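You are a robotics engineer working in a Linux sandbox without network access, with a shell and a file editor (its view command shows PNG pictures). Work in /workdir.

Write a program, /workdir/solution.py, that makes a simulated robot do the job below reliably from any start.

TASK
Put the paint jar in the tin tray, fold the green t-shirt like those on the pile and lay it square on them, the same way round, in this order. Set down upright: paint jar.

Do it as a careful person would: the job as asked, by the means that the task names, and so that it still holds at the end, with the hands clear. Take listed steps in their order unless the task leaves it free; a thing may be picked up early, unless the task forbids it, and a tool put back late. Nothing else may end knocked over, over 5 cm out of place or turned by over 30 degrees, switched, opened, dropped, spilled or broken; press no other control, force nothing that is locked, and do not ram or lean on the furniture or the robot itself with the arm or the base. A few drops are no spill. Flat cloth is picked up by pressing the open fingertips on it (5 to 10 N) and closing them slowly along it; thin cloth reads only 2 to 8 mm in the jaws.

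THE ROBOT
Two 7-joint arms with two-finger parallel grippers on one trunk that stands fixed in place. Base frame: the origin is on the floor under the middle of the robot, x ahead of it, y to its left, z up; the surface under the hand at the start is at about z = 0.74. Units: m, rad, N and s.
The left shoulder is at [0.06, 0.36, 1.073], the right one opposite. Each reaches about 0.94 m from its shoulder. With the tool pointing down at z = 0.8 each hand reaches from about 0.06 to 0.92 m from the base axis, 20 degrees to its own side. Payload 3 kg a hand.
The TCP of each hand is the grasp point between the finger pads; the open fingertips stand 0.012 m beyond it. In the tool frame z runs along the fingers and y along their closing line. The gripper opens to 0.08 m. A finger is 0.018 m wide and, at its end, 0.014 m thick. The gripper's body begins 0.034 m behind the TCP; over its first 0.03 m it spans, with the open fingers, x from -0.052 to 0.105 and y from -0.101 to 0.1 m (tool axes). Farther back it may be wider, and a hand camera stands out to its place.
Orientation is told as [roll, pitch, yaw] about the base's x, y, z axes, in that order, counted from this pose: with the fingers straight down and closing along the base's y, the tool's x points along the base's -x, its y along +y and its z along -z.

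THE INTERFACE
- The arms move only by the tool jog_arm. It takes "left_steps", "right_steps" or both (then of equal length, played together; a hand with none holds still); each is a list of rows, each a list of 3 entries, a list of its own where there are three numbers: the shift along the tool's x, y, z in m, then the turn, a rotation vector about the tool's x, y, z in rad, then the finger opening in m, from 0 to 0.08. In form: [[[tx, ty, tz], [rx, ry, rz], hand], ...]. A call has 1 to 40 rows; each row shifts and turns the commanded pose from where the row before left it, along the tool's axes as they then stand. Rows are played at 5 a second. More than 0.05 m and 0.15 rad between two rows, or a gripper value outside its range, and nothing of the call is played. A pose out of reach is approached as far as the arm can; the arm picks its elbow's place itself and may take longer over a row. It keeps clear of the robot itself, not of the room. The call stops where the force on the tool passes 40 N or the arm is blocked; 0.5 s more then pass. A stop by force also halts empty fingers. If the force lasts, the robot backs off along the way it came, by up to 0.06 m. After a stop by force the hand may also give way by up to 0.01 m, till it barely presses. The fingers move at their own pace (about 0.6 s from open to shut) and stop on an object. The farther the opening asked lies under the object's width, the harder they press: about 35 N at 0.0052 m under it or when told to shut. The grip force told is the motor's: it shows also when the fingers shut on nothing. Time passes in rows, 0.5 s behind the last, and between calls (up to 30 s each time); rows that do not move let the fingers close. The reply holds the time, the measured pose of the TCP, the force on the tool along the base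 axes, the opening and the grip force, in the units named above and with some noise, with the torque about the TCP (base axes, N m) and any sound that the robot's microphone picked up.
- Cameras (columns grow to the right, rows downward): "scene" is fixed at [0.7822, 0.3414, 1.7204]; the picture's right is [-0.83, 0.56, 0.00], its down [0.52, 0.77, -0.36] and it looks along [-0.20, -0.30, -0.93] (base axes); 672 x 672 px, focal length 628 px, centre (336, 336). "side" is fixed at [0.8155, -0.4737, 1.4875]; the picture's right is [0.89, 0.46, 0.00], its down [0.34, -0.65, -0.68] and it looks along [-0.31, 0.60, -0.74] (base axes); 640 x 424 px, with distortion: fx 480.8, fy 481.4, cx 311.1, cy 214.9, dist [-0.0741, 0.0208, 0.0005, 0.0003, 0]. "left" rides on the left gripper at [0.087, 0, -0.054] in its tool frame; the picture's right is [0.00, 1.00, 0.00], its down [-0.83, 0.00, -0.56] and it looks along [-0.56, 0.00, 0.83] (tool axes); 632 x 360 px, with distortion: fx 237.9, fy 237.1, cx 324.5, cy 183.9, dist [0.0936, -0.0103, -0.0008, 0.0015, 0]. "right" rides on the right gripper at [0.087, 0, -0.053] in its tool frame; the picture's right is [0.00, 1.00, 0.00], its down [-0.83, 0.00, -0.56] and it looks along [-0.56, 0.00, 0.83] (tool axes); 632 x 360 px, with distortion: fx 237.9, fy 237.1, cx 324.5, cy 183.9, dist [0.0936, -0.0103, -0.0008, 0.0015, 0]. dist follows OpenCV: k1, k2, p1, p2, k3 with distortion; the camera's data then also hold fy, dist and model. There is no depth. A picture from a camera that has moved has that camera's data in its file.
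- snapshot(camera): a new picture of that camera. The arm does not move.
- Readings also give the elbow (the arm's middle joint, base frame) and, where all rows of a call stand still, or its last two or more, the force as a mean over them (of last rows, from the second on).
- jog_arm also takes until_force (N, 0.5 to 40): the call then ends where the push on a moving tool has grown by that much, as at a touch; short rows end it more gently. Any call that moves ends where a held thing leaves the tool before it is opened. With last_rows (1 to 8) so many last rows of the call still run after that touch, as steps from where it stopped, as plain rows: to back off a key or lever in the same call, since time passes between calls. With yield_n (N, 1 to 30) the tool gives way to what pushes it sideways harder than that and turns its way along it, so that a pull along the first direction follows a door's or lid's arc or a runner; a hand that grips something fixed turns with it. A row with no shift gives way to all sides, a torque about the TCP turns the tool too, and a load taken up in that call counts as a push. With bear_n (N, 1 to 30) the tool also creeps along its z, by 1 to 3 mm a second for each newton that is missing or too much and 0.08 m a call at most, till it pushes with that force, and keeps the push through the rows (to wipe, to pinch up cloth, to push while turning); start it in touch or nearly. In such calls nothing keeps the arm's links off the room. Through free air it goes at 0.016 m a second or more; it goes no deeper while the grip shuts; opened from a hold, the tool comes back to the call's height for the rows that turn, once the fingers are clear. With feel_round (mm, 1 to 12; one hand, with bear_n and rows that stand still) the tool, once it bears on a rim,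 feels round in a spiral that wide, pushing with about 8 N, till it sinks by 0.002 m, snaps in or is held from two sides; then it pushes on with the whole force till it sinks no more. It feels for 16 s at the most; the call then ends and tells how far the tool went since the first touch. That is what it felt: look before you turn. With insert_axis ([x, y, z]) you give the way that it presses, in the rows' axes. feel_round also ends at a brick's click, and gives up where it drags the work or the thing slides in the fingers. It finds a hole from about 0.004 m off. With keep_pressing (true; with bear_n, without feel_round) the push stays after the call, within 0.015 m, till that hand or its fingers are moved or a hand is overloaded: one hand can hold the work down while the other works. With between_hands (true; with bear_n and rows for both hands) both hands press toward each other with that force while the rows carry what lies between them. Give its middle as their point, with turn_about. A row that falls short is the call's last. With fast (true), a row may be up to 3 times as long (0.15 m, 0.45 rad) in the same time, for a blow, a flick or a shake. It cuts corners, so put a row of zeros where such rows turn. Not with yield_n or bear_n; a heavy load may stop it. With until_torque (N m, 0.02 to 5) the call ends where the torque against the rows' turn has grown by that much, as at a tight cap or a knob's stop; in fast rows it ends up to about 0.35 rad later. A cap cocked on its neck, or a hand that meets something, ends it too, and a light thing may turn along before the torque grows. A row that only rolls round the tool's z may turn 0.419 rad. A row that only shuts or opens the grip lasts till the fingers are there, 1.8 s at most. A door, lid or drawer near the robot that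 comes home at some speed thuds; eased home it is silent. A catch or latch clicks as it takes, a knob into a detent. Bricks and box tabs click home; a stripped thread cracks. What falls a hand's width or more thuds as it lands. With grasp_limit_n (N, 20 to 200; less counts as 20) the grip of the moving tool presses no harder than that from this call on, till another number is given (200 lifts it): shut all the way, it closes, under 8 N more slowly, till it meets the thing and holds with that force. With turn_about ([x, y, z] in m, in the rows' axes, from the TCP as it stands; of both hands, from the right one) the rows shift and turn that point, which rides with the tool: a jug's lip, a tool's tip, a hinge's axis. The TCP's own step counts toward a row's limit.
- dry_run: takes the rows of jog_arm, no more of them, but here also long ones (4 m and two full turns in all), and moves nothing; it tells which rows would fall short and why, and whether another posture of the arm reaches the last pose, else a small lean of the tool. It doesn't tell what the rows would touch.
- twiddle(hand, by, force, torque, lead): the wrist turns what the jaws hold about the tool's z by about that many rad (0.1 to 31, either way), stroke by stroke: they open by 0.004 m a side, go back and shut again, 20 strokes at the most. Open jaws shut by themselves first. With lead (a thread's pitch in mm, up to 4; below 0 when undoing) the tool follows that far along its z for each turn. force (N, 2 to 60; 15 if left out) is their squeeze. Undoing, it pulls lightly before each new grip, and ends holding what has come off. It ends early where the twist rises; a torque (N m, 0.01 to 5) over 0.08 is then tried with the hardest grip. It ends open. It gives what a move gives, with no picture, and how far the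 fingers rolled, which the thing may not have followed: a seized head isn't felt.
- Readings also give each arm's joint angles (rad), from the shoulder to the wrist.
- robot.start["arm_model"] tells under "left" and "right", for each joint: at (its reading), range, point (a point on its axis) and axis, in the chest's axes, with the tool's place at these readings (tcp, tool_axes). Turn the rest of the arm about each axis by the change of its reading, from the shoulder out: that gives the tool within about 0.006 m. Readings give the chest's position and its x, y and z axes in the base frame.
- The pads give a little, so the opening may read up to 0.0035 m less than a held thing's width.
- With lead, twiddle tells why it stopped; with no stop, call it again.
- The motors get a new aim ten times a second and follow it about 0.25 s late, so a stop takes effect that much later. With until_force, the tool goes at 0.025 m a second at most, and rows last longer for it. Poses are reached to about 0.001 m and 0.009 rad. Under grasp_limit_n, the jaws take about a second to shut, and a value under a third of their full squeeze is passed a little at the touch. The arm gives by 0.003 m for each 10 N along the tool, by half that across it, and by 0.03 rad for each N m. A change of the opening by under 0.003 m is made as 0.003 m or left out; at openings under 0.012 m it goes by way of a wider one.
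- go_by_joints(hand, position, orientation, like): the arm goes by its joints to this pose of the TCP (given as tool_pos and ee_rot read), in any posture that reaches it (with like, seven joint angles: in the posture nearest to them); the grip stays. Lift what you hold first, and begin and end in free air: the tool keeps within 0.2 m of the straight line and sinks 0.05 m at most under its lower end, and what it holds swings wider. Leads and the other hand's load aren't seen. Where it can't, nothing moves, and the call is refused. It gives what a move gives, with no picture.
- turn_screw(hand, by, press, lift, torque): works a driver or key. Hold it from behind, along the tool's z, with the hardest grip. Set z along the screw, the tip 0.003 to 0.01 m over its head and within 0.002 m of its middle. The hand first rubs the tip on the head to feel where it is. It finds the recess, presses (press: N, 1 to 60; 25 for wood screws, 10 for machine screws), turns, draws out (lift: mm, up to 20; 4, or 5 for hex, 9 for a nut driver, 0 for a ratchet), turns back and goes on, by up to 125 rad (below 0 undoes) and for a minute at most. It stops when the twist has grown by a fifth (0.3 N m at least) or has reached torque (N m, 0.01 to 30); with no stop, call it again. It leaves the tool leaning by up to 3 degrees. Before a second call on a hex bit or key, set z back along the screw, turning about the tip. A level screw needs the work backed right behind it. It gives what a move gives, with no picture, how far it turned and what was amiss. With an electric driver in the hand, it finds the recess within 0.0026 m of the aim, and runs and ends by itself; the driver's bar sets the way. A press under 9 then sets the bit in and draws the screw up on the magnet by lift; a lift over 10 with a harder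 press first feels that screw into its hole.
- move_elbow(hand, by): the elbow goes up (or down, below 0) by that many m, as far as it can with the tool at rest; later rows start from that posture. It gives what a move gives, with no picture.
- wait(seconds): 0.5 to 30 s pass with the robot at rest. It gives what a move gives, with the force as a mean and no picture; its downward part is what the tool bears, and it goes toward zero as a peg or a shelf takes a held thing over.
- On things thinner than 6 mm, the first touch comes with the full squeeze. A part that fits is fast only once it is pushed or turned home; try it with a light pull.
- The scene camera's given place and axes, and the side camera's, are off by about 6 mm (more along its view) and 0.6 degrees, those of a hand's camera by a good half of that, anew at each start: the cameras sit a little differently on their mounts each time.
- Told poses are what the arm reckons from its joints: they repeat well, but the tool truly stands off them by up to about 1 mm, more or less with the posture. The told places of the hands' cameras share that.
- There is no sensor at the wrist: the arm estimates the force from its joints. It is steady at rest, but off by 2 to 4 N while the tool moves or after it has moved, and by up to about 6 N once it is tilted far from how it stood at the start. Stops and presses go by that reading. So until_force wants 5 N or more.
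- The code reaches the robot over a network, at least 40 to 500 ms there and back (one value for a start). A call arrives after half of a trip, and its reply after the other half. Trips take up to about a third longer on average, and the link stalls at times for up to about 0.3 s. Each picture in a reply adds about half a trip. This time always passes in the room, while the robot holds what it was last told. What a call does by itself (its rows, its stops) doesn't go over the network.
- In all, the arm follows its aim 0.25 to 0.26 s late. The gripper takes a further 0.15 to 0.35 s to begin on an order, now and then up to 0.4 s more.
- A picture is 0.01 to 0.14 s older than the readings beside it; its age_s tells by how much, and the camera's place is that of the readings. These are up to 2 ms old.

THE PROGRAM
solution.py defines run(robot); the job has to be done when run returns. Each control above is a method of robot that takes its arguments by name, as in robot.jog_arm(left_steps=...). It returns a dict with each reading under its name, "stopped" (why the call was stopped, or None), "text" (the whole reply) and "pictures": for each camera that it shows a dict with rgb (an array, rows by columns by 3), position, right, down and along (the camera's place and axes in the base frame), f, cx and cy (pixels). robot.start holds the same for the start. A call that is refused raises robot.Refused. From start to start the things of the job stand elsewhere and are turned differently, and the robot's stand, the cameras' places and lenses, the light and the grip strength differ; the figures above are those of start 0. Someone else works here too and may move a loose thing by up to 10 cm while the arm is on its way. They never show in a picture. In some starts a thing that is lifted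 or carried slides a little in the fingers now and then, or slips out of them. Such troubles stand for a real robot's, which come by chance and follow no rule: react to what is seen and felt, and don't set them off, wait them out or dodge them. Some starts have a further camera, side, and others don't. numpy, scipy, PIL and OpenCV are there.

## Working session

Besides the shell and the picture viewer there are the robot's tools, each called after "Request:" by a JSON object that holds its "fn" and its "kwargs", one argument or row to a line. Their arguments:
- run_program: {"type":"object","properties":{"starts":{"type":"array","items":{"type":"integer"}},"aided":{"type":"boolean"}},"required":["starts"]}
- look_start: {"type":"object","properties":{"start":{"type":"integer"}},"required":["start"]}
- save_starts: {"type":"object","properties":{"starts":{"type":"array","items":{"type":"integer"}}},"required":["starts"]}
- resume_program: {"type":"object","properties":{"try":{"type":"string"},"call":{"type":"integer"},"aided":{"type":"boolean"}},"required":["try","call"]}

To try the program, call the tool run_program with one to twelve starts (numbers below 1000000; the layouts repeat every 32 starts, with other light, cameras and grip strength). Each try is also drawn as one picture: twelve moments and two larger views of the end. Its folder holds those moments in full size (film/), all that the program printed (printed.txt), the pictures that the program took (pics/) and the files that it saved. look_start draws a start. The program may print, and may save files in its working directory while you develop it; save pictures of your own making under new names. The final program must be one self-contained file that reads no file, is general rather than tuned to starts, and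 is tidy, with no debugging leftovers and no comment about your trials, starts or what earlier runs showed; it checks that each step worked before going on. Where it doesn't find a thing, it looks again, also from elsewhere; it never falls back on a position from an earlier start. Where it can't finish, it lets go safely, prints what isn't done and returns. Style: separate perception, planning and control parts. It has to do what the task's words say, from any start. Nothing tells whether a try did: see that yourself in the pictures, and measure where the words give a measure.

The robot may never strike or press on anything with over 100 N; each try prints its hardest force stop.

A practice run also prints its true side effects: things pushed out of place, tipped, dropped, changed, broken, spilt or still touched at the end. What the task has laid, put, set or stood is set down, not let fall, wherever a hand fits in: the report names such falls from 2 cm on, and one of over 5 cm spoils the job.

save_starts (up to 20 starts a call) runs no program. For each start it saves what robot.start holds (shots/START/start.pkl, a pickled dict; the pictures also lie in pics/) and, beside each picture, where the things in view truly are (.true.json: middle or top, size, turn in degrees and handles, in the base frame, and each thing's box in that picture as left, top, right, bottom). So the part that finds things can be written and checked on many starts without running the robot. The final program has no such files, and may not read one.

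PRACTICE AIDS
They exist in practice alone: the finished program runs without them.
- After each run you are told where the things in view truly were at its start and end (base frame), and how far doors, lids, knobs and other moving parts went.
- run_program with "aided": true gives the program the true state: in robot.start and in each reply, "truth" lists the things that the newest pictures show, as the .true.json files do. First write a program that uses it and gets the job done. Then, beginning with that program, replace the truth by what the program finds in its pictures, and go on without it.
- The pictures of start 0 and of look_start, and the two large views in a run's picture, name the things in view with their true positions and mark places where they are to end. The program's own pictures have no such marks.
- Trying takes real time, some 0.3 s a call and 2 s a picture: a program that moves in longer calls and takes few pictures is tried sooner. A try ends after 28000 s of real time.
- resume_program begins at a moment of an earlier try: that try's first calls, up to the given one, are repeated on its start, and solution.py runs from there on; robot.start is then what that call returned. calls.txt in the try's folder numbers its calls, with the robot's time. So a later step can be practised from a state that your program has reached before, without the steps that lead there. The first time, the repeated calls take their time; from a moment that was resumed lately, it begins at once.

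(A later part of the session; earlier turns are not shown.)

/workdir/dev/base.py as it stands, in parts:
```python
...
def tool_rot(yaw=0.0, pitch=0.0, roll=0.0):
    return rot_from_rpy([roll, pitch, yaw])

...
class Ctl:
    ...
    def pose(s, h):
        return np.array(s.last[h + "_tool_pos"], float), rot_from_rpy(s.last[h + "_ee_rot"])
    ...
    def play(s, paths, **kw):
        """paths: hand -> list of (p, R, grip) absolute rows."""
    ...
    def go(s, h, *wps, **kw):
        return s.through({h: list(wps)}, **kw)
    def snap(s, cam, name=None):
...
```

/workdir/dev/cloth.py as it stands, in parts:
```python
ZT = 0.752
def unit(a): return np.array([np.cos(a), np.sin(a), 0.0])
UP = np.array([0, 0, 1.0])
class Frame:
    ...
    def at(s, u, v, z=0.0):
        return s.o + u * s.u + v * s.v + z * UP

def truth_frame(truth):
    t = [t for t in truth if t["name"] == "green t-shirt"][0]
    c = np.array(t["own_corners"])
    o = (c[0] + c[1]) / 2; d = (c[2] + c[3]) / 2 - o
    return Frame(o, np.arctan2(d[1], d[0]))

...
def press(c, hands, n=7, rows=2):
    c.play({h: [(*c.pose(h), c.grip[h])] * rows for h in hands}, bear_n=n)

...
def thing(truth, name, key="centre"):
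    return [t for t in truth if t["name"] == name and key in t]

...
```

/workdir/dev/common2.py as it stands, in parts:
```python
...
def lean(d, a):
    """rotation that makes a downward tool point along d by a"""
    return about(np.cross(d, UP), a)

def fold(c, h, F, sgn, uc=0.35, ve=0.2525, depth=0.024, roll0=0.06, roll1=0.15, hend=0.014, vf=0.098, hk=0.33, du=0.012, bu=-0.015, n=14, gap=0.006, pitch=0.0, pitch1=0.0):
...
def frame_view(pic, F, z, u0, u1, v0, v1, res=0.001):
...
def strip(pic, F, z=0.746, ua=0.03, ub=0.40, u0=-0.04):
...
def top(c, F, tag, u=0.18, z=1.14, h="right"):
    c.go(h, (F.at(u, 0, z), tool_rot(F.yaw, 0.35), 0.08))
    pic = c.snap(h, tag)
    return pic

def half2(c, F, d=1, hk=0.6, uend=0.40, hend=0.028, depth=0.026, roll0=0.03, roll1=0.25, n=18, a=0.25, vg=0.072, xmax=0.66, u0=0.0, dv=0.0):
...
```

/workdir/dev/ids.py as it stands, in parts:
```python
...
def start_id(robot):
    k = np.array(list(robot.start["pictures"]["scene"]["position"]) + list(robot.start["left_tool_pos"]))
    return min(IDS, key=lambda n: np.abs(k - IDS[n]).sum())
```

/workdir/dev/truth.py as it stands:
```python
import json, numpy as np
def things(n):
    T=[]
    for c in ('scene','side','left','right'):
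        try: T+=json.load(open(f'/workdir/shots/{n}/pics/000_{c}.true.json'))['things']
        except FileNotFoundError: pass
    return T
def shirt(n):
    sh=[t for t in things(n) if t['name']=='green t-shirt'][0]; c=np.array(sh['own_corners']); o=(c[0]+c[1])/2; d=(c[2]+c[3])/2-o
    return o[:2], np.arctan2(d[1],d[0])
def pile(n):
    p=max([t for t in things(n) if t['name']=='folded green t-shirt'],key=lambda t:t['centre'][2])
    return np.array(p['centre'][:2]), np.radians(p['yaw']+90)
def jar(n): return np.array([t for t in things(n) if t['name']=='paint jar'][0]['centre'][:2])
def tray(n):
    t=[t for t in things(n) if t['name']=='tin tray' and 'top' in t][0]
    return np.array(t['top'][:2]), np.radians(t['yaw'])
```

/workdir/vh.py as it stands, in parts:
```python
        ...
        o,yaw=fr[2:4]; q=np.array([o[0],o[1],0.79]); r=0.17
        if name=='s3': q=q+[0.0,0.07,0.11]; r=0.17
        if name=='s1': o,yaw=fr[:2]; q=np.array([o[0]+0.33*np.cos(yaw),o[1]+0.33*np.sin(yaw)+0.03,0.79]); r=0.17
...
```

View /workdir/tmp/a.png

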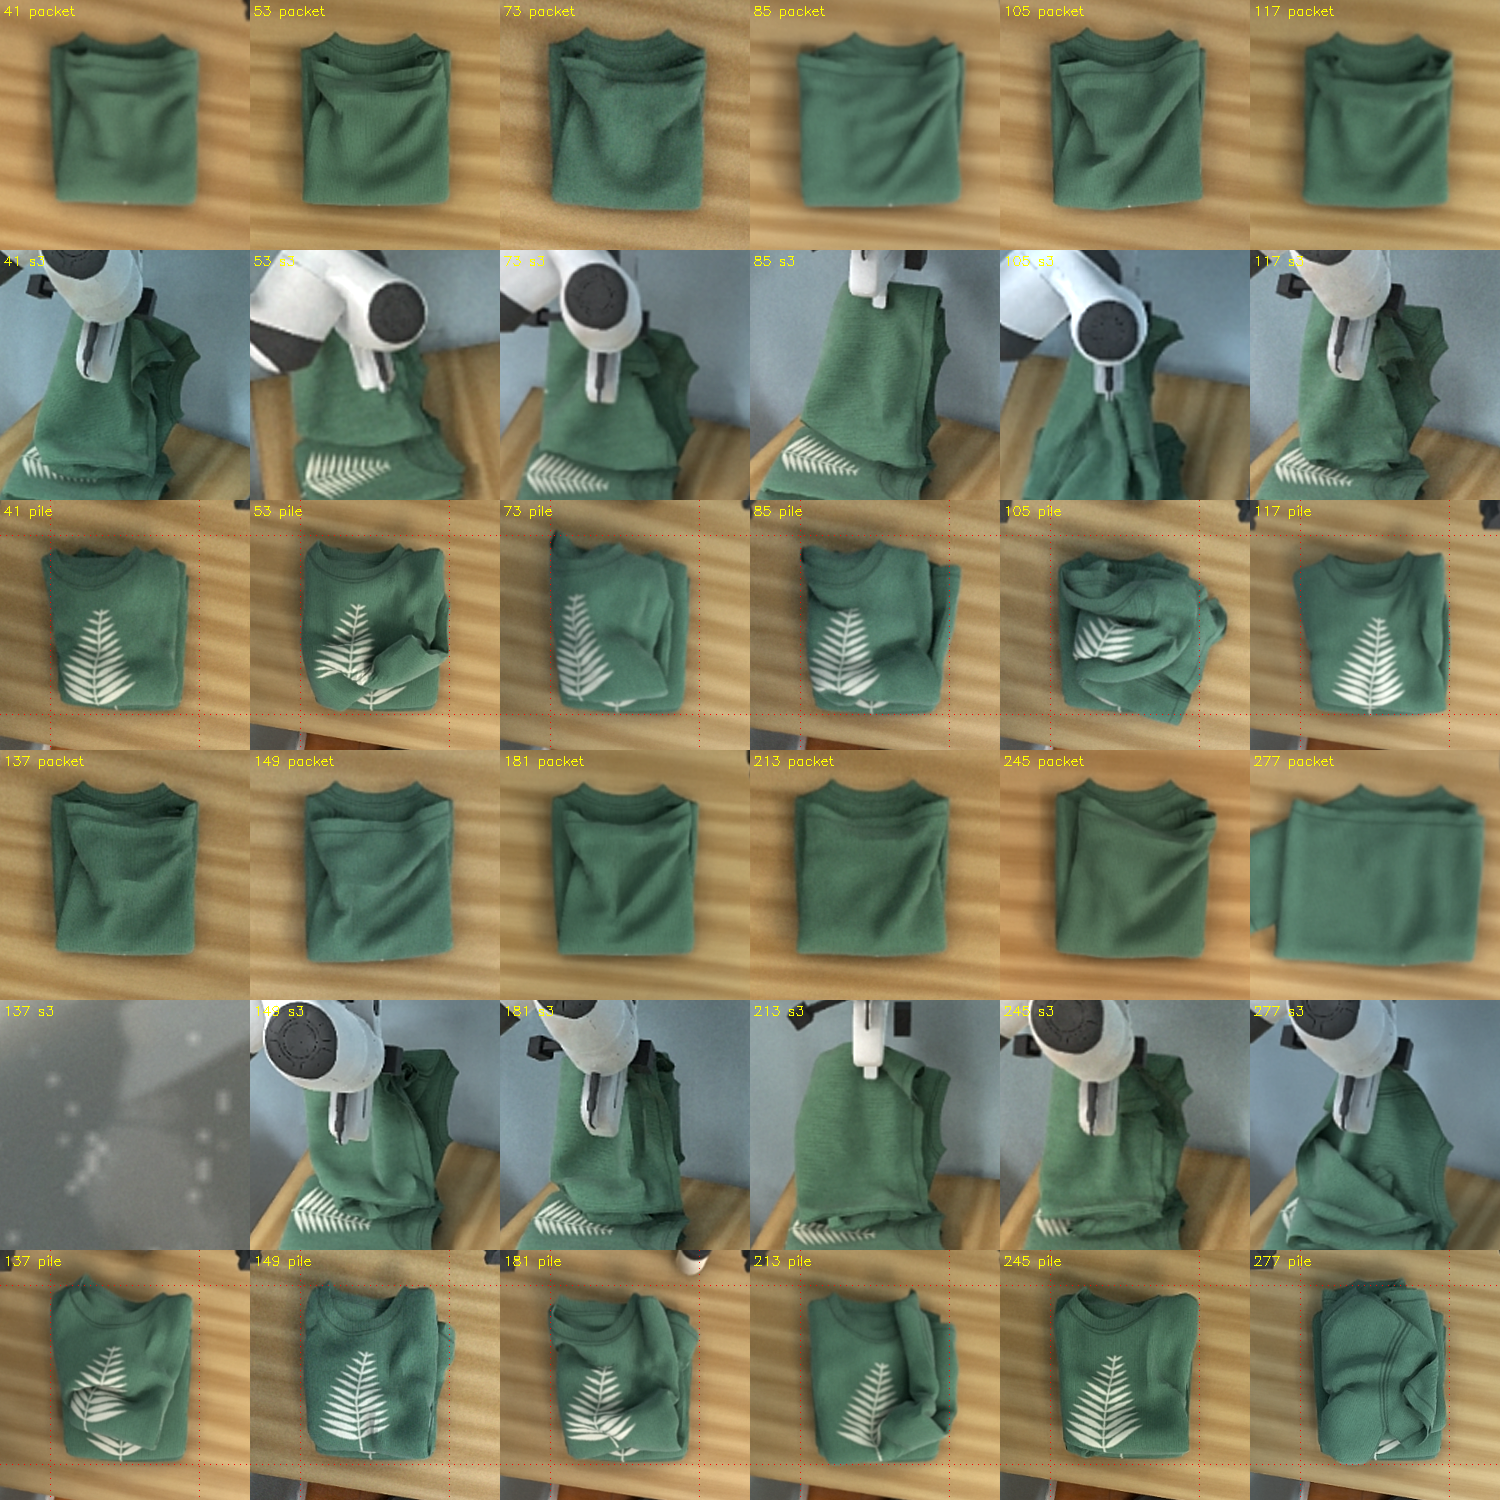

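View /workdir/start0/pics/000_scene.png

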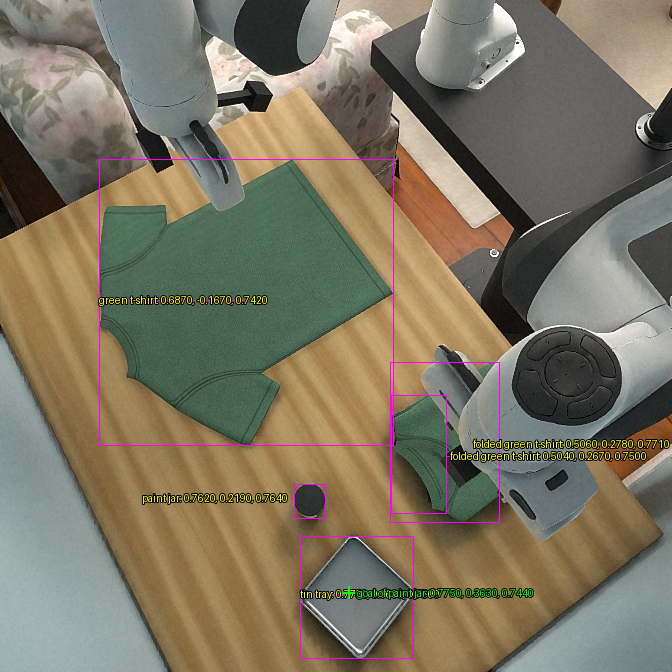

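```bash
cd /workdir && cat >> dev/common2.py <<'EOF'

def jar_aided(c, truth):
    j = np.array(thing(truth, "paint jar")[0]["centre"])
    t = np.array(thing(truth, "tin tray", "top")[0]["top"])
    R = tool_rot(0)
    for z, back in ((0.9, 0.04), (0.84, 0.0), (0.84, 0.0)):
        c.go("left", ([j[0] - back, j[1], z], R, 0.075), step=0.045); c.snap("left")
        j2 = np.array((thing(c.truth, "paint jar") or [dict(centre=j)])[0]["centre"]); moved = np.linalg.norm(j2 - j); j = j2
        if not back and moved < 0.004: break
    c.go("left", ([j[0], j[1], 0.772],), ([j[0], j[1], 0.772], R, 0.0), step=0.045)
    c.go("left", ([j[0], j[1], 0.805],), ([t[0], t[1], 0.805],), ([t[0], t[1], 0.777],), step=0.03)
    c.go("left", ([t[0], t[1], 0.777], R, 0.07))
    c.go("left", ([t[0], t[1], 0.87],), ([0.55, 0.33, 1.0],))

def corner(c, G, P, length, edge_v, depth=0.05, gap=0.008, a0=0.12, a1=0.5, a2=0.5, W=0.19, zend=0.812, over=0.015, wrel=0.035, n=18, hk=1.0, force=7, th=0.72, snaps=True):
    h = "left"; w = depth + gap
    d = unit(G.yaw - th); R = tool_rot(G.yaw - th + np.pi / 2)
    trail = unit(P.yaw + th); Rn = tool_rot(P.yaw + th - np.pi / 2)
    p = G.at(0, edge_v) + d * (depth - w / 2) + UP * (ZT + 0.018)
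    c.go(h, (p + 0.08 * UP, lean(d, a0) @ R, w), (p,))
    press(c, [h], n=force, rows=7)
    p, Q = c.pose(h); zp = p[2]
    c.play({h: [(p + d * (w / 2 - 0.004) * t, Q, 0.0) for t in (0.1, 0.6, 1.0, 1.0)]}, bear_n=force)
    w0 = c.last[h + "_width"]
    p0, _ = c.pose(h)
    r = np.hypot(W, length - 0.02) - depth + 0.015
    c.go(h, (p0 + UP * 0.04,), (p0 + UP * 0.12 + d * 0.01, R), step=0.03)
    if snaps: c.snap("side", "s1")
    stop = P.at(-0.1145, -W / 2) + trail * (depth - 0.012 * np.sin(a2) - 0.008) + UP * zend
    tip = stop * [1, 1, 0] + trail * (r + over - 0.03 * np.sin(a1) - 0.008)
    q = tip + UP * (0.782 + r + 0.035)
    top_ = p0 + UP * (r + 0.04) + d * 0.03
    c.go(h, (top_, R), (q - trail * 0.08, lean(trail, a1) @ Rn), (q,), step=0.03, turn=0.1)
    if snaps: c.snap("side", "s3")
    rows = []
    for k in range(n + 1):
        a = np.pi / 2 * k / n
        rows.append((tip + (stop - tip) * [1, 1, 0] * (hk * np.sin(a) + (1 - hk) * k / n) + UP * (stop[2] + (0.782 + r - zend) * (hk * np.cos(a) + (1 - hk) * (1 - k / n))), lean(trail, a1 + (a2 - a1) * k / n) @ Rn, 0.0))
    c.go(h, rows[0]); c.play({h: rows[1:n // 2 + 2]})
    if snaps: c.snap("side", "s4")
    c.play({h: rows[n // 2 + 2:]})
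    if snaps: c.snap("side", "s5")
    w1 = c.last[h + "_width"]
    p1, Rb = c.pose(h); back = -Rb[:, 2] * 0.5 - trail * 0.6
    c.play({h: [(p1 + back * t, Rb, wrel) for t in (0.0, 0.002, 0.008, 0.02, 0.04, 0.06, 0.09)]})
    return round(float(zp), 4), w0, w1
EOF
cat > dev/e14.py <<'EOF'

VAR = {53: {}, 85: dict(a1=0.0, a2=0.3), 117: dict(depth=0.04, a1=0.9), 149: dict(depth=0.06), 181: dict(a1=0.9, hk=0.6), 213: dict(a2=0.1),
       245: dict(a1=0.0, a2=0.0, hk=0.6), 277: dict(depth=0.04, a1=0.0, a2=0.5, over=0.04),
       41: dict(hk=0.6), 73: dict(a0=0.0, over=0.04), 105: dict(depth=0.033, a0=0.15), 137: dict(depth=0.06, a1=0.0, a2=0.3, hk=0.3)}
def run(robot):
    c = Ctl(robot); truth = robot.start["truth"]
    F = truth_frame(truth); v = VAR[start_id(robot)]
    t = max(thing(truth, "folded green t-shirt"), key=lambda t: t["centre"][2])
    P = Frame(t["centre"], np.radians(t["yaw"] + 90))
    jar_aided(c, truth)
    ws = [fold(c, "right", F, sgn, du=0.016, vf=0.097) for sgn in (-1, 1)]
    G, wh0, wt0, ln = strip(top(c, F, "strip"), F)
    G, wsh = half2(c, G, uend=0.395, vg=min(0.072, wh0 / 2 - 0.02), a=0.3)
    pic = top(c, G, "packet", u=0.27, z=1.08)
    H, wh, wt, ln = strip(pic, G, z=0.75, ua=0.26, ub=0.40, u0=0.1)
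    m, us, vs = frame_view(pic, H, 0.748, 0.015, 0.035, -0.2, 0.2)
    pickle.dump((G.o, G.yaw, P.o, P.yaw), open("frame.pkl", "wb"))
    print(v, "strip %.3f %.3f packet w %.3f %.3f len %.3f" % (wh0, wt0, wh, wt, ln), ws)
    c.go("right", ([0.45, -0.55, 1.1], tool_rot(-0.3)))
    print(corner(c, H, P, ln, vs[m.any(0)].max(), **v))
    top(c, P, "pile", u=0.0, z=1.05, h="left"); c.snap("side", "s6")
EOF
cat dev/base.py dev/cloth.py dev/ids.py dev/common2.py dev/e14.py > solution.py && python3 -c "import solution" && python3 - <<'EOF'
import sys; sys.path.insert(0,'dev')
import truth, numpy as np
for n in range(32):
    p,y=truth.pile(n); o,a=truth.shirt(n)
    print(n, 'pile',p.round(2), round(np.degrees(y)), 'shirt', o.round(2), round(np.degrees(a)), 'jar', truth.jar(n).round(2), 'tray', truth.tray(n)[0].round(2))
EOF
cat dev/edges_probe.py
```

```text
0 pile [0.51 0.28] -2 shirt [ 0.46 -0.17] 0 jar [0.76 0.22] tray [0.78 0.36]
1 pile [0.54 0.38] 1 shirt [ 0.4  -0.22] 9 jar [0.61 0.18] tray [0.84 0.26]
2 pile [0.52 0.38] 8 shirt [ 0.41 -0.18] -1 jar [0.72 0.16] tray [0.76 0.36]
3 pile [0.52 0.34] -9 shirt [ 0.42 -0.22] 7 jar [0.78 0.2 ] tray [0.75 0.38]
4 pile [0.5  0.41] 0 shirt [ 0.38 -0.11] 6 jar [0.7  0.28] tray [0.77 0.48]
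5 pile [0.57 0.3 ] 11 shirt [ 0.49 -0.12] -6 jar [0.75 0.16] tray [0.81 0.37]
6 pile [0.53 0.24] -9 shirt [ 0.41 -0.22] 12 jar [0.79 0.13] tray [0.81 0.35]
7 pile [0.51 0.32] 7 shirt [ 0.46 -0.16] 1 jar [0.61 0.11] tray [0.77 0.36]
8 pile [0.52 0.34] 18 shirt [ 0.4  -0.22] 11 jar [0.72 0.16] tray [0.78 0.35]
9 pile [0.48 0.36] 11 shirt [ 0.33 -0.14] 8 jar [0.74 0.2 ] tray [0.74 0.41]
10 pile [0.48 0.36] -17 shirt [ 0.37 -0.17] 15 jar [0.68 0.2 ] tray [0.77 0.4 ]
11 pile [0.57 0.36] -9 shirt [ 0.47 -0.16] -3 jar [0.64 0.18] tray [0.83 0.35]
12 pile [0.57 0.33] 1 shirt [ 0.41 -0.2 ] 3 jar [0.8  0.17] tray [0.86 0.31]
13 pile [0.43 0.29] -6 shirt [ 0.26 -0.12] 2 jar [0.63 0.2 ] tray [0.68 0.38]
14 pile [0.48 0.36] -3 shirt [ 0.32 -0.14] 1 jar [0.68 0.15] tray [0.71 0.37]
15 pile [0.51 0.31] -1 shirt [ 0.42 -0.12] -8 jar [0.78 0.2 ] tray [0.82 0.34]
16 pile [0.47 0.37] 2 shirt [ 0.41 -0.18] -1 jar [0.65 0.15] tray [0.72 0.32]
17 pile [0.42 0.34] 13 shirt [ 0.28 -0.2 ] 7 jar [0.62 0.18] tray [0.65 0.34]
18 pile [0.54 0.3 ] 0 shirt [ 0.41 -0.16] 1 jar [0.77 0.2 ] tray [0.77 0.31]
19 pile [0.49 0.22] 6 shirt [ 0.42 -0.24] 21 jar [0.8 0.2] tray [0.77 0.37]
20 pile [0.52 0.23] 9 shirt [ 0.37 -0.19] 2 jar [0.79 0.15] tray [0.82 0.34]
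21 pile [0.51 0.3 ] 9 shirt [ 0.38 -0.18] 4 jar [0.76 0.18] tray [0.85 0.3 ]
22 pile [0.42 0.29] -5 shirt [ 0.32 -0.12] -10 jar [0.78 0.18] tray [0.66 0.38]
23 pile [0.51 0.23] 8 shirt [ 0.44 -0.16] 0 jar [0.71 0.16] tray [0.85 0.33]
24 pile [0.52 0.38] 10 shirt [ 0.44 -0.22] 19 jar [0.78 0.18] tray [0.82 0.36]
25 pile [0.43 0.3 ] 4 shirt [ 0.28 -0.13] -2 jar [0.7  0.18] tray [0.72 0.32]
26 pile [0.48 0.37] -9 shirt [ 0.39 -0.14] -6 jar [0.74 0.12] tray [0.79 0.36]
27 pile [0.58 0.49] 9 shirt [ 0.44 -0.07] 0 jar [0.71 0.31] tray [0.84 0.39]
28 pile [0.43 0.28] -12 shirt [ 0.3  -0.18] 1 jar [0.67 0.17] tray [0.68 0.39]
29 pile [0.57 0.38] 12 shirt [ 0.44 -0.17] 0 jar [0.72 0.2 ] tray [0.81 0.34]
30 pile [0.53 0.24] 13 shirt [ 0.37 -0.18] 4 jar [0.72 0.17] tray [0.84 0.34]
31 pile [0.42 0.31] -3 shirt [ 0.32 -0.19] 7 jar [0.77 0.12] tray [0.72 0.35]
import sys; sys.path.insert(0,'dev')
import pickle, numpy as np, cv2, truth as T
from base import *
from tools_montage import mont
ims=[]; res=0.004
for n in range(32):
    s=pickle.load(open(f'shots/{n}/start.pkl','rb'))
    im=ortho(s['pictures']['scene'],0.74,0.15,1.2,-0.6,0.8,res)
    for k in ('side','left','right'):
        o=ortho(s['pictures'][k],0.74,0.15,1.2,-0.6,0.8,res)
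        hole=im.sum(-1)==0; im[hole]=o[hole]
    im=np.ascontiguousarray(im[...,::-1])
    p,_=T.pile(n)
    for dy in (0.15,0.2,0.25): im[::4,int((0.8-p[1]-dy)/res)]=(0,0,255)
    cv2.putText(im,str(n),(250,20),0,0.6,(0,255,255),2); ims.append(im[30:250,20:220].copy()); cv2.putText(ims[-1],str(n),(160,20),0,0.6,(0,255,255),2)
cv2.imwrite('tmp/a.png',mont(ims,8))
```

Request:
{"fn": "run_program", "kwargs": {
  "starts": [41,53,73,85,105,117,137,149,181,213,245,277],
  "aided": true
}}

```text
start 41: the program ran to its end; ended at 104 s after 46 calls; force stops 0; side effects: none; picture: runs/017_start41/film.png
truly, at the start (base frame, m): paint jar middle [0.743, 0.203, 0.764], turned -86.0 degrees; tin tray top [0.742, 0.406, 0.744], turned -95.0 degrees; green t-shirt middle [0.558, -0.112, 0.742], its own corners (two of the hem, then the upper outer ends) [[0.35, -0.308, 0.742], [0.307, 0.022, 0.742], [0.639, 0.153, 0.743], [0.705, -0.347, 0.743]], the middle of its top edge [0.759, -0.086, 0.742], 100% lying open; folded green t-shirt middle [0.484, 0.356, 0.771], turned -79.0 degrees; folded green t-shirt middle [0.487, 0.354, 0.75], turned -82.0 degrees; tin tray middle [0.742, 0.406, 0.75], turned -95.0 degrees
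truly, at the end (base frame, m): paint jar middle [0.742, 0.405, 0.768], turned -86.0 degrees; tin tray top [0.742, 0.406, 0.744], turned -95.0 degrees; green t-shirt middle [0.469, 0.383, 0.795], its own corners (two of the hem, then the upper outer ends) [[0.578, 0.477, 0.773], [0.542, 0.371, 0.785], [0.48, 0.421, 0.818], [0.442, 0.451, 0.741]], the middle of its top edge [0.553, 0.431, 0.794], 26% lying open; folded green t-shirt middle [0.484, 0.356, 0.771], turned -79.0 degrees; folded green t-shirt middle [0.487, 0.354, 0.75], turned -82.0 degrees; tin tray middle [0.742, 0.406, 0.75], turned -95.0 degrees
{'hk': 0.6} strip 0.179 0.188 packet w 0.182 0.188 len 0.220 [(0.0025, 0.0022), (0.0018, 0.0018)]
(0.7591, 0.0083, 0.0076)

start 53: the program ran to its end; ended at 90 s after 46 calls; force stops 0; side effects: none; picture: runs/017_start53/film.png
truly, at the start (base frame, m): paint jar middle [0.758, 0.176, 0.764], turned 106.0 degrees; tin tray top [0.853, 0.301, 0.744], turned -98.0 degrees; green t-shirt middle [0.608, -0.168, 0.742], its own corners (two of the hem, then the upper outer ends) [[0.387, -0.348, 0.742], [0.367, -0.016, 0.742], [0.706, 0.091, 0.743], [0.738, -0.412, 0.743]], the middle of its top edge [0.81, -0.155, 0.742], 100% lying open; folded green t-shirt middle [0.512, 0.299, 0.771], turned -81.0 degrees; folded green t-shirt middle [0.514, 0.297, 0.75], turned -83.0 degrees; tin tray middle [0.853, 0.301, 0.75], turned -98.0 degrees
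truly, at the end (base frame, m): paint jar middle [0.852, 0.303, 0.768], turned 106.0 degrees; tin tray top [0.853, 0.301, 0.744], turned -98.0 degrees; green t-shirt middle [0.492, 0.31, 0.797], its own corners (two of the hem, then the upper outer ends) [[0.588, 0.371, 0.789], [0.531, 0.25, 0.783], [0.494, 0.344, 0.81], [0.478, 0.44, 0.741]], the middle of its top edge [0.591, 0.328, 0.79], 27% lying open; folded green t-shirt middle [0.512, 0.299, 0.771], turned -81.0 degrees; folded green t-shirt middle [0.514, 0.297, 0.75], turned -83.0 degrees
{} strip 0.189 0.189 packet w 0.190 0.189 len 0.218 [(0.002, 0.0018), (0.0018, 0.0018)]
(0.7574, 0.0066, 0.0062)

start 73: the program ran to its end; ended at 87 s after 46 calls; force stops 0; side effects: none; picture: runs/017_start73/film.png
truly, at the start (base frame, m): paint jar middle [0.743, 0.203, 0.764], turned -86.0 degrees; tin tray top [0.742, 0.406, 0.744], turned -95.0 degrees; green t-shirt middle [0.558, -0.112, 0.742], its own corners (two of the hem, then the upper outer ends) [[0.35, -0.308, 0.742], [0.307, 0.022, 0.742], [0.639, 0.153, 0.743], [0.705, -0.347, 0.743]], the middle of its top edge [0.759, -0.086, 0.742], 100% lying open; folded green t-shirt middle [0.484, 0.356, 0.771], turned -79.0 degrees; folded green t-shirt middle [0.487, 0.354, 0.75], turned -82.0 degrees; tin tray middle [0.742, 0.406, 0.75], turned -95.0 degrees
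truly, at the end (base frame, m): paint jar middle [0.74, 0.406, 0.768], turned -87.0 degrees; tin tray top [0.742, 0.406, 0.744], turned -95.0 degrees; green t-shirt middle [0.469, 0.389, 0.798], its own corners (two of the hem, then the upper outer ends) [[0.569, 0.486, 0.782], [0.537, 0.372, 0.783], [0.477, 0.431, 0.813], [0.464, 0.459, 0.741]], the middle of its top edge [0.528, 0.464, 0.812], 22% lying open; folded green t-shirt middle [0.484, 0.356, 0.771], turned -79.0 degrees; folded green t-shirt middle [0.487, 0.354, 0.75], turned -82.0 degrees; tin tray middle [0.742, 0.406, 0.75], turned -95.0 degrees
SHORT right 20.8 [ 0.6849 -0.0593  0.761 ] [ 0.68668247 -0.06022581  0.766     ] [0.524, 0.908, -0.063, 1.503, -0.122, 0.794, 0.436]
{'a0': 0.0, 'over': 0.04} strip 0.190 0.191 packet w 0.191 0.191 len 0.224 [(0.0021, 0.0021), (0.0018, 0.0018)]
(0.7622, 0.0049, 0.0046)

start 85: the program ran to its end; ended at 91 s after 46 calls; force stops 0; side effects: none; picture: runs/017_start85/film.png
truly, at the start (base frame, m): paint jar middle [0.758, 0.176, 0.764], turned 106.0 degrees; tin tray top [0.853, 0.301, 0.744], turned -98.0 degrees; green t-shirt middle [0.608, -0.168, 0.742], its own corners (two of the hem, then the upper outer ends) [[0.387, -0.348, 0.742], [0.367, -0.016, 0.742], [0.706, 0.091, 0.743], [0.739, -0.412, 0.743]], the middle of its top edge [0.811, -0.155, 0.742], 100% lying open; folded green t-shirt middle [0.512, 0.299, 0.771], turned -81.0 degrees; folded green t-shirt middle [0.514, 0.297, 0.75], turned -83.0 degrees
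truly, at the end (base frame, m): paint jar middle [0.853, 0.302, 0.768], turned 106.0 degrees; tin tray top [0.853, 0.301, 0.744], turned -98.0 degrees; green t-shirt middle [0.496, 0.307, 0.796], its own corners (two of the hem, then the upper outer ends) [[0.598, 0.41, 0.779], [0.527, 0.243, 0.783], [0.51, 0.337, 0.807], [0.487, 0.406, 0.741]], the middle of its top edge [0.597, 0.312, 0.783], 29% lying open; folded green t-shirt middle [0.512, 0.299, 0.771], turned -81.0 degrees; folded green t-shirt middle [0.514, 0.297, 0.75], turned -83.0 degrees
{'a1': 0.0, 'a2': 0.3} strip 0.188 0.193 packet w 0.188 0.191 len 0.218 [(0.0022, 0.0022), (0.0018, 0.0018)]
(0.7573, 0.0079, 0.0073)

start 105: the program ran to its end; ended at 89 s after 46 calls; force stops 0; side effects: none; picture: runs/017_start105/film.png
truly, at the start (base frame, m): paint jar middle [0.743, 0.203, 0.764], turned -86.0 degrees; tin tray top [0.742, 0.406, 0.744], turned -95.0 degrees; green t-shirt middle [0.558, -0.112, 0.742], its own corners (two of the hem, then the upper outer ends) [[0.351, -0.308, 0.742], [0.307, 0.022, 0.742], [0.639, 0.153, 0.743], [0.705, -0.347, 0.743]], the middle of its top edge [0.759, -0.085, 0.742], 100% lying open; folded green t-shirt middle [0.484, 0.356, 0.771], turned -79.0 degrees; folded green t-shirt middle [0.486, 0.354, 0.75], turned -82.0 degrees; tin tray middle [0.742, 0.406, 0.75], turned -95.0 degrees
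truly, at the end (base frame, m): paint jar middle [0.742, 0.406, 0.768], turned -86.0 degrees; tin tray top [0.742, 0.406, 0.744], turned -95.0 degrees; green t-shirt middle [0.464, 0.359, 0.802], its own corners (two of the hem, then the upper outer ends) [[0.518, 0.455, 0.794], [0.478, 0.32, 0.783], [0.49, 0.392, 0.801], [0.443, 0.47, 0.741]], the middle of its top edge [0.553, 0.364, 0.783], 25% lying open; folded green t-shirt middle [0.484, 0.356, 0.771], turned -79.0 degrees; folded green t-shirt middle [0.486, 0.354, 0.75], turned -82.0 degrees; tin tray middle [0.742, 0.406, 0.75], turned -95.0 degrees
SHORT right 21.6 [ 0.6848 -0.0606  0.7614] [ 0.68716659 -0.06015713  0.766     ] [0.517, 0.901, -0.052, 1.52, -0.15, 0.775, 0.452]
{'depth': 0.033, 'a0': 0.15} strip 0.189 0.196 packet w 0.193 0.194 len 0.228 [(0.0027, 0.0026), (0.002, 0.002)]
(0.7574, 0.0052, 0.0042)

start 117: the program ran to its end; ended at 96 s after 46 calls; force stops 0; side effects: none; picture: runs/017_start117/film.png
truly, at the start (base frame, m): paint jar middle [0.758, 0.176, 0.764], turned 106.0 degrees; tin tray top [0.853, 0.301, 0.744], turned -98.0 degrees; green t-shirt middle [0.608, -0.168, 0.742], its own corners (two of the hem, then the upper outer ends) [[0.387, -0.348, 0.742], [0.367, -0.016, 0.742], [0.706, 0.091, 0.743], [0.738, -0.412, 0.743]], the middle of its top edge [0.81, -0.155, 0.742], 100% lying open; folded green t-shirt middle [0.512, 0.299, 0.771], turned -81.0 degrees; folded green t-shirt middle [0.514, 0.297, 0.75], turned -83.0 degrees; tin tray middle [0.853, 0.301, 0.75], turned -98.0 degrees
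truly, at the end (base frame, m): paint jar middle [0.851, 0.301, 0.768], turned 106.0 degrees; tin tray top [0.853, 0.301, 0.744], turned -98.0 degrees; green t-shirt middle [0.485, 0.312, 0.802], its own corners (two of the hem, then the upper outer ends) [[0.596, 0.368, 0.783], [0.51, 0.276, 0.783], [0.491, 0.35, 0.818], [0.488, 0.427, 0.741]], the middle of its top edge [0.577, 0.339, 0.794], 23% lying open; folded green t-shirt middle [0.512, 0.299, 0.771], turned -81.0 degrees; folded green t-shirt middle [0.514, 0.297, 0.75], turned -83.0 degrees
SHORT right 21.8 [ 0.7382 -0.1247  0.7607] [ 0.74014552 -0.12480226  0.766     ] [0.419, 0.977, -0.079, 1.375, -0.101, 0.838, 0.377]
SHORT right 36.7 [ 0.7439 -0.1963  0.7662] [ 0.74443719 -0.19366867  0.771     ] [0.122, 0.895, 0.106, 1.538, 0.103, 0.695, 0.047]
{'depth': 0.04, 'a1': 0.9} strip 0.183 0.191 packet w 0.185 0.188 len 0.221 [(0.0023, 0.0023), (0.0019, 0.0019)]
(0.759, 0.0072, 0.0068)

start 137: the program ran to its end; ended at 94 s after 48 calls; force stops 0; side effects: none; picture: runs/017_start137/film.png
truly, at the start (base frame, m): paint jar middle [0.743, 0.203, 0.764], turned -86.0 degrees; tin tray top [0.742, 0.406, 0.744], turned -95.0 degrees; green t-shirt middle [0.558, -0.112, 0.742], its own corners (two of the hem, then the upper outer ends) [[0.35, -0.308, 0.742], [0.307, 0.022, 0.742], [0.639, 0.153, 0.743], [0.705, -0.347, 0.743]], the middle of its top edge [0.759, -0.086, 0.742], 100% lying open; folded green t-shirt middle [0.484, 0.356, 0.771], turned -79.0 degrees; folded green t-shirt middle [0.487, 0.354, 0.75], turned -82.0 degrees; tin tray middle [0.742, 0.406, 0.75], turned -95.0 degrees
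truly, at the end (base frame, m): paint jar middle [0.741, 0.406, 0.768], turned -82.0 degrees; tin tray top [0.742, 0.406, 0.744], turned -95.0 degrees; green t-shirt middle [0.473, 0.377, 0.792], its own corners (two of the hem, then the upper outer ends) [[0.55, 0.45, 0.784], [0.544, 0.345, 0.784], [0.473, 0.421, 0.813], [0.458, 0.476, 0.741]], the middle of its top edge [0.589, 0.394, 0.783], 31% lying open; folded green t-shirt middle [0.484, 0.356, 0.771], turned -79.0 degrees; folded green t-shirt middle [0.487, 0.354, 0.75], turned -82.0 degrees; tin tray middle [0.742, 0.406, 0.75], turned -95.0 degrees
{'depth': 0.06, 'a1': 0.0, 'a2': 0.3, 'hk': 0.3} strip 0.174 0.189 packet w 0.184 0.187 len 0.219 [(0.0022, 0.0022), (0.002, 0.002)]
(0.7581, 0.008, 0.0075)

start 149: the program ran to its end; ended at 93 s after 46 calls; force stops 0; side effects: none; picture: runs/017_start149/film.png
truly, at the start (base frame, m): paint jar middle [0.758, 0.176, 0.764], turned 106.0 degrees; tin tray top [0.853, 0.301, 0.744], turned -98.0 degrees; green t-shirt middle [0.608, -0.168, 0.742], its own corners (two of the hem, then the upper outer ends) [[0.387, -0.348, 0.742], [0.367, -0.016, 0.742], [0.706, 0.091, 0.743], [0.738, -0.412, 0.743]], the middle of its top edge [0.81, -0.155, 0.742], 100% lying open; folded green t-shirt middle [0.512, 0.299, 0.771], turned -81.0 degrees; folded green t-shirt middle [0.514, 0.297, 0.75], turned -83.0 degrees; tin tray middle [0.853, 0.301, 0.75], turned -98.0 degrees
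truly, at the end (base frame, m): paint jar middle [0.853, 0.301, 0.768], turned 106.0 degrees; tin tray top [0.853, 0.301, 0.744], turned -98.0 degrees; green t-shirt middle [0.496, 0.314, 0.798], its own corners (two of the hem, then the upper outer ends) [[0.598, 0.359, 0.784], [0.537, 0.264, 0.783], [0.514, 0.351, 0.808], [0.487, 0.437, 0.741]], the middle of its top edge [0.597, 0.34, 0.792], 27% lying open; folded green t-shirt middle [0.512, 0.299, 0.771], turned -81.0 degrees; folded green t-shirt middle [0.514, 0.297, 0.75], turned -83.0 degrees
SHORT right 22.5 [ 0.7376 -0.124   0.7615] [ 0.74014552 -0.12480226  0.766     ] [0.417, 0.977, -0.075, 1.372, -0.103, 0.845, 0.379]
SHORT left 49.3 [ 0.2866 -0.1254  0.7669] [ 0.28724157 -0.12701421  0.7716    ] [0.948, 0.555, 0.18, 2.391, 0.115, -0.086, -0.501]
{'depth': 0.06} strip 0.184 0.192 packet w 0.190 0.190 len 0.226 [(0.0024, 0.0024), (0.0018, 0.0018)]
(0.7578, 0.0075, 0.0069)

start 181: the program ran to its end; ended at 96 s after 46 calls; force stops 0; side effects: none; picture: runs/017_start181/film.png
truly, at the start (base frame, m): paint jar middle [0.758, 0.176, 0.764], turned 106.0 degrees; tin tray top [0.853, 0.301, 0.744], turned -98.0 degrees; green t-shirt middle [0.608, -0.168, 0.742], its own corners (two of the hem, then the upper outer ends) [[0.387, -0.348, 0.742], [0.367, -0.016, 0.742], [0.706, 0.091, 0.743], [0.738, -0.412, 0.743]], the middle of its top edge [0.81, -0.155, 0.742], 100% lying open; folded green t-shirt middle [0.512, 0.299, 0.771], turned -81.0 degrees; folded green t-shirt middle [0.514, 0.297, 0.75], turned -83.0 degrees
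truly, at the end (base frame, m): paint jar middle [0.852, 0.301, 0.768], turned 106.0 degrees; tin tray top [0.853, 0.301, 0.744], turned -98.0 degrees; green t-shirt middle [0.505, 0.321, 0.798], its own corners (two of the hem, then the upper outer ends) [[0.626, 0.365, 0.772], [0.571, 0.305, 0.787], [0.52, 0.358, 0.811], [0.474, 0.38, 0.782]], the middle of its top edge [0.599, 0.347, 0.801], 25% lying open; folded green t-shirt middle [0.512, 0.299, 0.771], turned -81.0 degrees; folded green t-shirt middle [0.514, 0.297, 0.75], turned -83.0 degrees
{'a1': 0.9, 'hk': 0.6} strip 0.185 0.191 packet w 0.187 0.189 len 0.214 [(0.0027, 0.0025), (0.0019, 0.0019)]
(0.7574, 0.008, 0.007)

start 213: the program ran to its end; ended at 108 s after 46 calls; force stops 0; side effects: none; picture: runs/017_start213/film.png
truly, at the start (base frame, m): paint jar middle [0.758, 0.176, 0.764], turned 106.0 degrees; tin tray top [0.853, 0.301, 0.744], turned -98.0 degrees; green t-shirt middle [0.608, -0.168, 0.742], its own corners (two of the hem, then the upper outer ends) [[0.387, -0.348, 0.742], [0.367, -0.016, 0.742], [0.706, 0.091, 0.743], [0.738, -0.412, 0.743]], the middle of its top edge [0.81, -0.155, 0.742], 100% lying open; folded green t-shirt middle [0.512, 0.299, 0.771], turned -81.0 degrees; folded green t-shirt middle [0.514, 0.297, 0.75], turned -83.0 degrees; tin tray middle [0.853, 0.301, 0.75], turned -98.0 degrees
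truly, at the end (base frame, m): paint jar middle [0.853, 0.304, 0.768], turned 107.0 degrees; tin tray top [0.853, 0.301, 0.744], turned -98.0 degrees; green t-shirt middle [0.496, 0.31, 0.798], its own corners (two of the hem, then the upper outer ends) [[0.578, 0.378, 0.788], [0.539, 0.269, 0.783], [0.504, 0.345, 0.811], [0.498, 0.463, 0.741]], the middle of its top edge [0.593, 0.33, 0.784], 27% lying open; folded green t-shirt middle [0.512, 0.299, 0.771], turned -81.0 degrees; folded green t-shirt middle [0.514, 0.297, 0.75], turned -83.0 degrees
{'a2': 0.1} strip 0.179 0.192 packet w 0.188 0.190 len 0.223 [(0.002, 0.0017), (0.0017, 0.0017)]
(0.7573, 0.0081, 0.0075)

start 245: the program ran to its end; ended at 95 s after 46 calls; force stops 0; side effects: none; picture: runs/017_start245/film.png
truly, at the start (base frame, m): paint jar middle [0.758, 0.176, 0.764], turned 106.0 degrees; tin tray top [0.853, 0.301, 0.744], turned -98.0 degrees; green t-shirt middle [0.608, -0.168, 0.742], its own corners (two of the hem, then the upper outer ends) [[0.387, -0.348, 0.742], [0.367, -0.016, 0.742], [0.706, 0.091, 0.743], [0.738, -0.412, 0.743]], the middle of its top edge [0.81, -0.155, 0.742], 100% lying open; folded green t-shirt middle [0.512, 0.299, 0.771], turned -81.0 degrees; folded green t-shirt middle [0.514, 0.297, 0.75], turned -83.0 degrees; tin tray middle [0.853, 0.301, 0.75], turned -98.0 degrees
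truly, at the end (base frame, m): paint jar middle [0.853, 0.301, 0.768], turned 106.0 degrees; tin tray top [0.853, 0.301, 0.744], turned -98.0 degrees; green t-shirt middle [0.51, 0.317, 0.796], its own corners (two of the hem, then the upper outer ends) [[0.598, 0.332, 0.783], [0.564, 0.275, 0.792], [0.507, 0.357, 0.815], [0.498, 0.422, 0.741]], the middle of its top edge [0.606, 0.359, 0.803], 26% lying open; folded green t-shirt middle [0.512, 0.299, 0.771], turned -81.0 degrees; folded green t-shirt middle [0.514, 0.297, 0.75], turned -83.0 degrees
{'a1': 0.0, 'a2': 0.0, 'hk': 0.6} strip 0.187 0.190 packet w 0.190 0.189 len 0.223 [(0.0026, 0.0025), (0.0018, 0.0018)]
(0.7569, 0.0081, 0.0077)

start 277: the program ran to its end; ended at 91 s after 46 calls; force stops 0; side effects: none; picture: runs/017_start277/film.png
truly, at the start (base frame, m): paint jar middle [0.758, 0.176, 0.764], turned 106.0 degrees; tin tray top [0.853, 0.301, 0.744], turned -98.0 degrees; green t-shirt middle [0.608, -0.168, 0.742], its own corners (two of the hem, then the upper outer ends) [[0.387, -0.348, 0.742], [0.367, -0.016, 0.742], [0.706, 0.091, 0.743], [0.738, -0.412, 0.743]], the middle of its top edge [0.81, -0.155, 0.742], 100% lying open; folded green t-shirt middle [0.512, 0.299, 0.771], turned -81.0 degrees; folded green t-shirt middle [0.514, 0.297, 0.75], turned -83.0 degrees; tin tray middle [0.853, 0.301, 0.75], turned -98.0 degrees
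truly, at the end (base frame, m): paint jar middle [0.852, 0.302, 0.768], turned 106.0 degrees; tin tray top [0.853, 0.301, 0.744], turned -98.0 degrees; green t-shirt middle [0.484, 0.321, 0.796], its own corners (two of the hem, then the upper outer ends) [[0.559, 0.414, 0.753], [0.547, 0.309, 0.795], [0.493, 0.37, 0.804], [0.48, 0.411, 0.741]], the middle of its top edge [0.578, 0.351, 0.783], 25% lying open; folded green t-shirt middle [0.512, 0.299, 0.771], turned -81.0 degrees; folded green t-shirt middle [0.514, 0.297, 0.75], turned -83.0 degrees
{'depth': 0.04, 'a1': 0.0, 'a2': 0.5, 'over': 0.04} strip 0.180 0.190 packet w 0.187 0.189 len 0.222 [(0.0019, 0.0016), (0.0019, 0.0019)]
(0.7583, 0.0057, 0.0051)
```

```bash
cd /workdir && sed -i "s/if name=='s3': q=q+\[0.0,0.07,0.11\]; r=0.17/if name=='s3': q=q+[0.08,0.07,0.14]; r=0.2/" vh.py && python3 vh.py 017 s3,s4,pile
```

```text
(no output)
```

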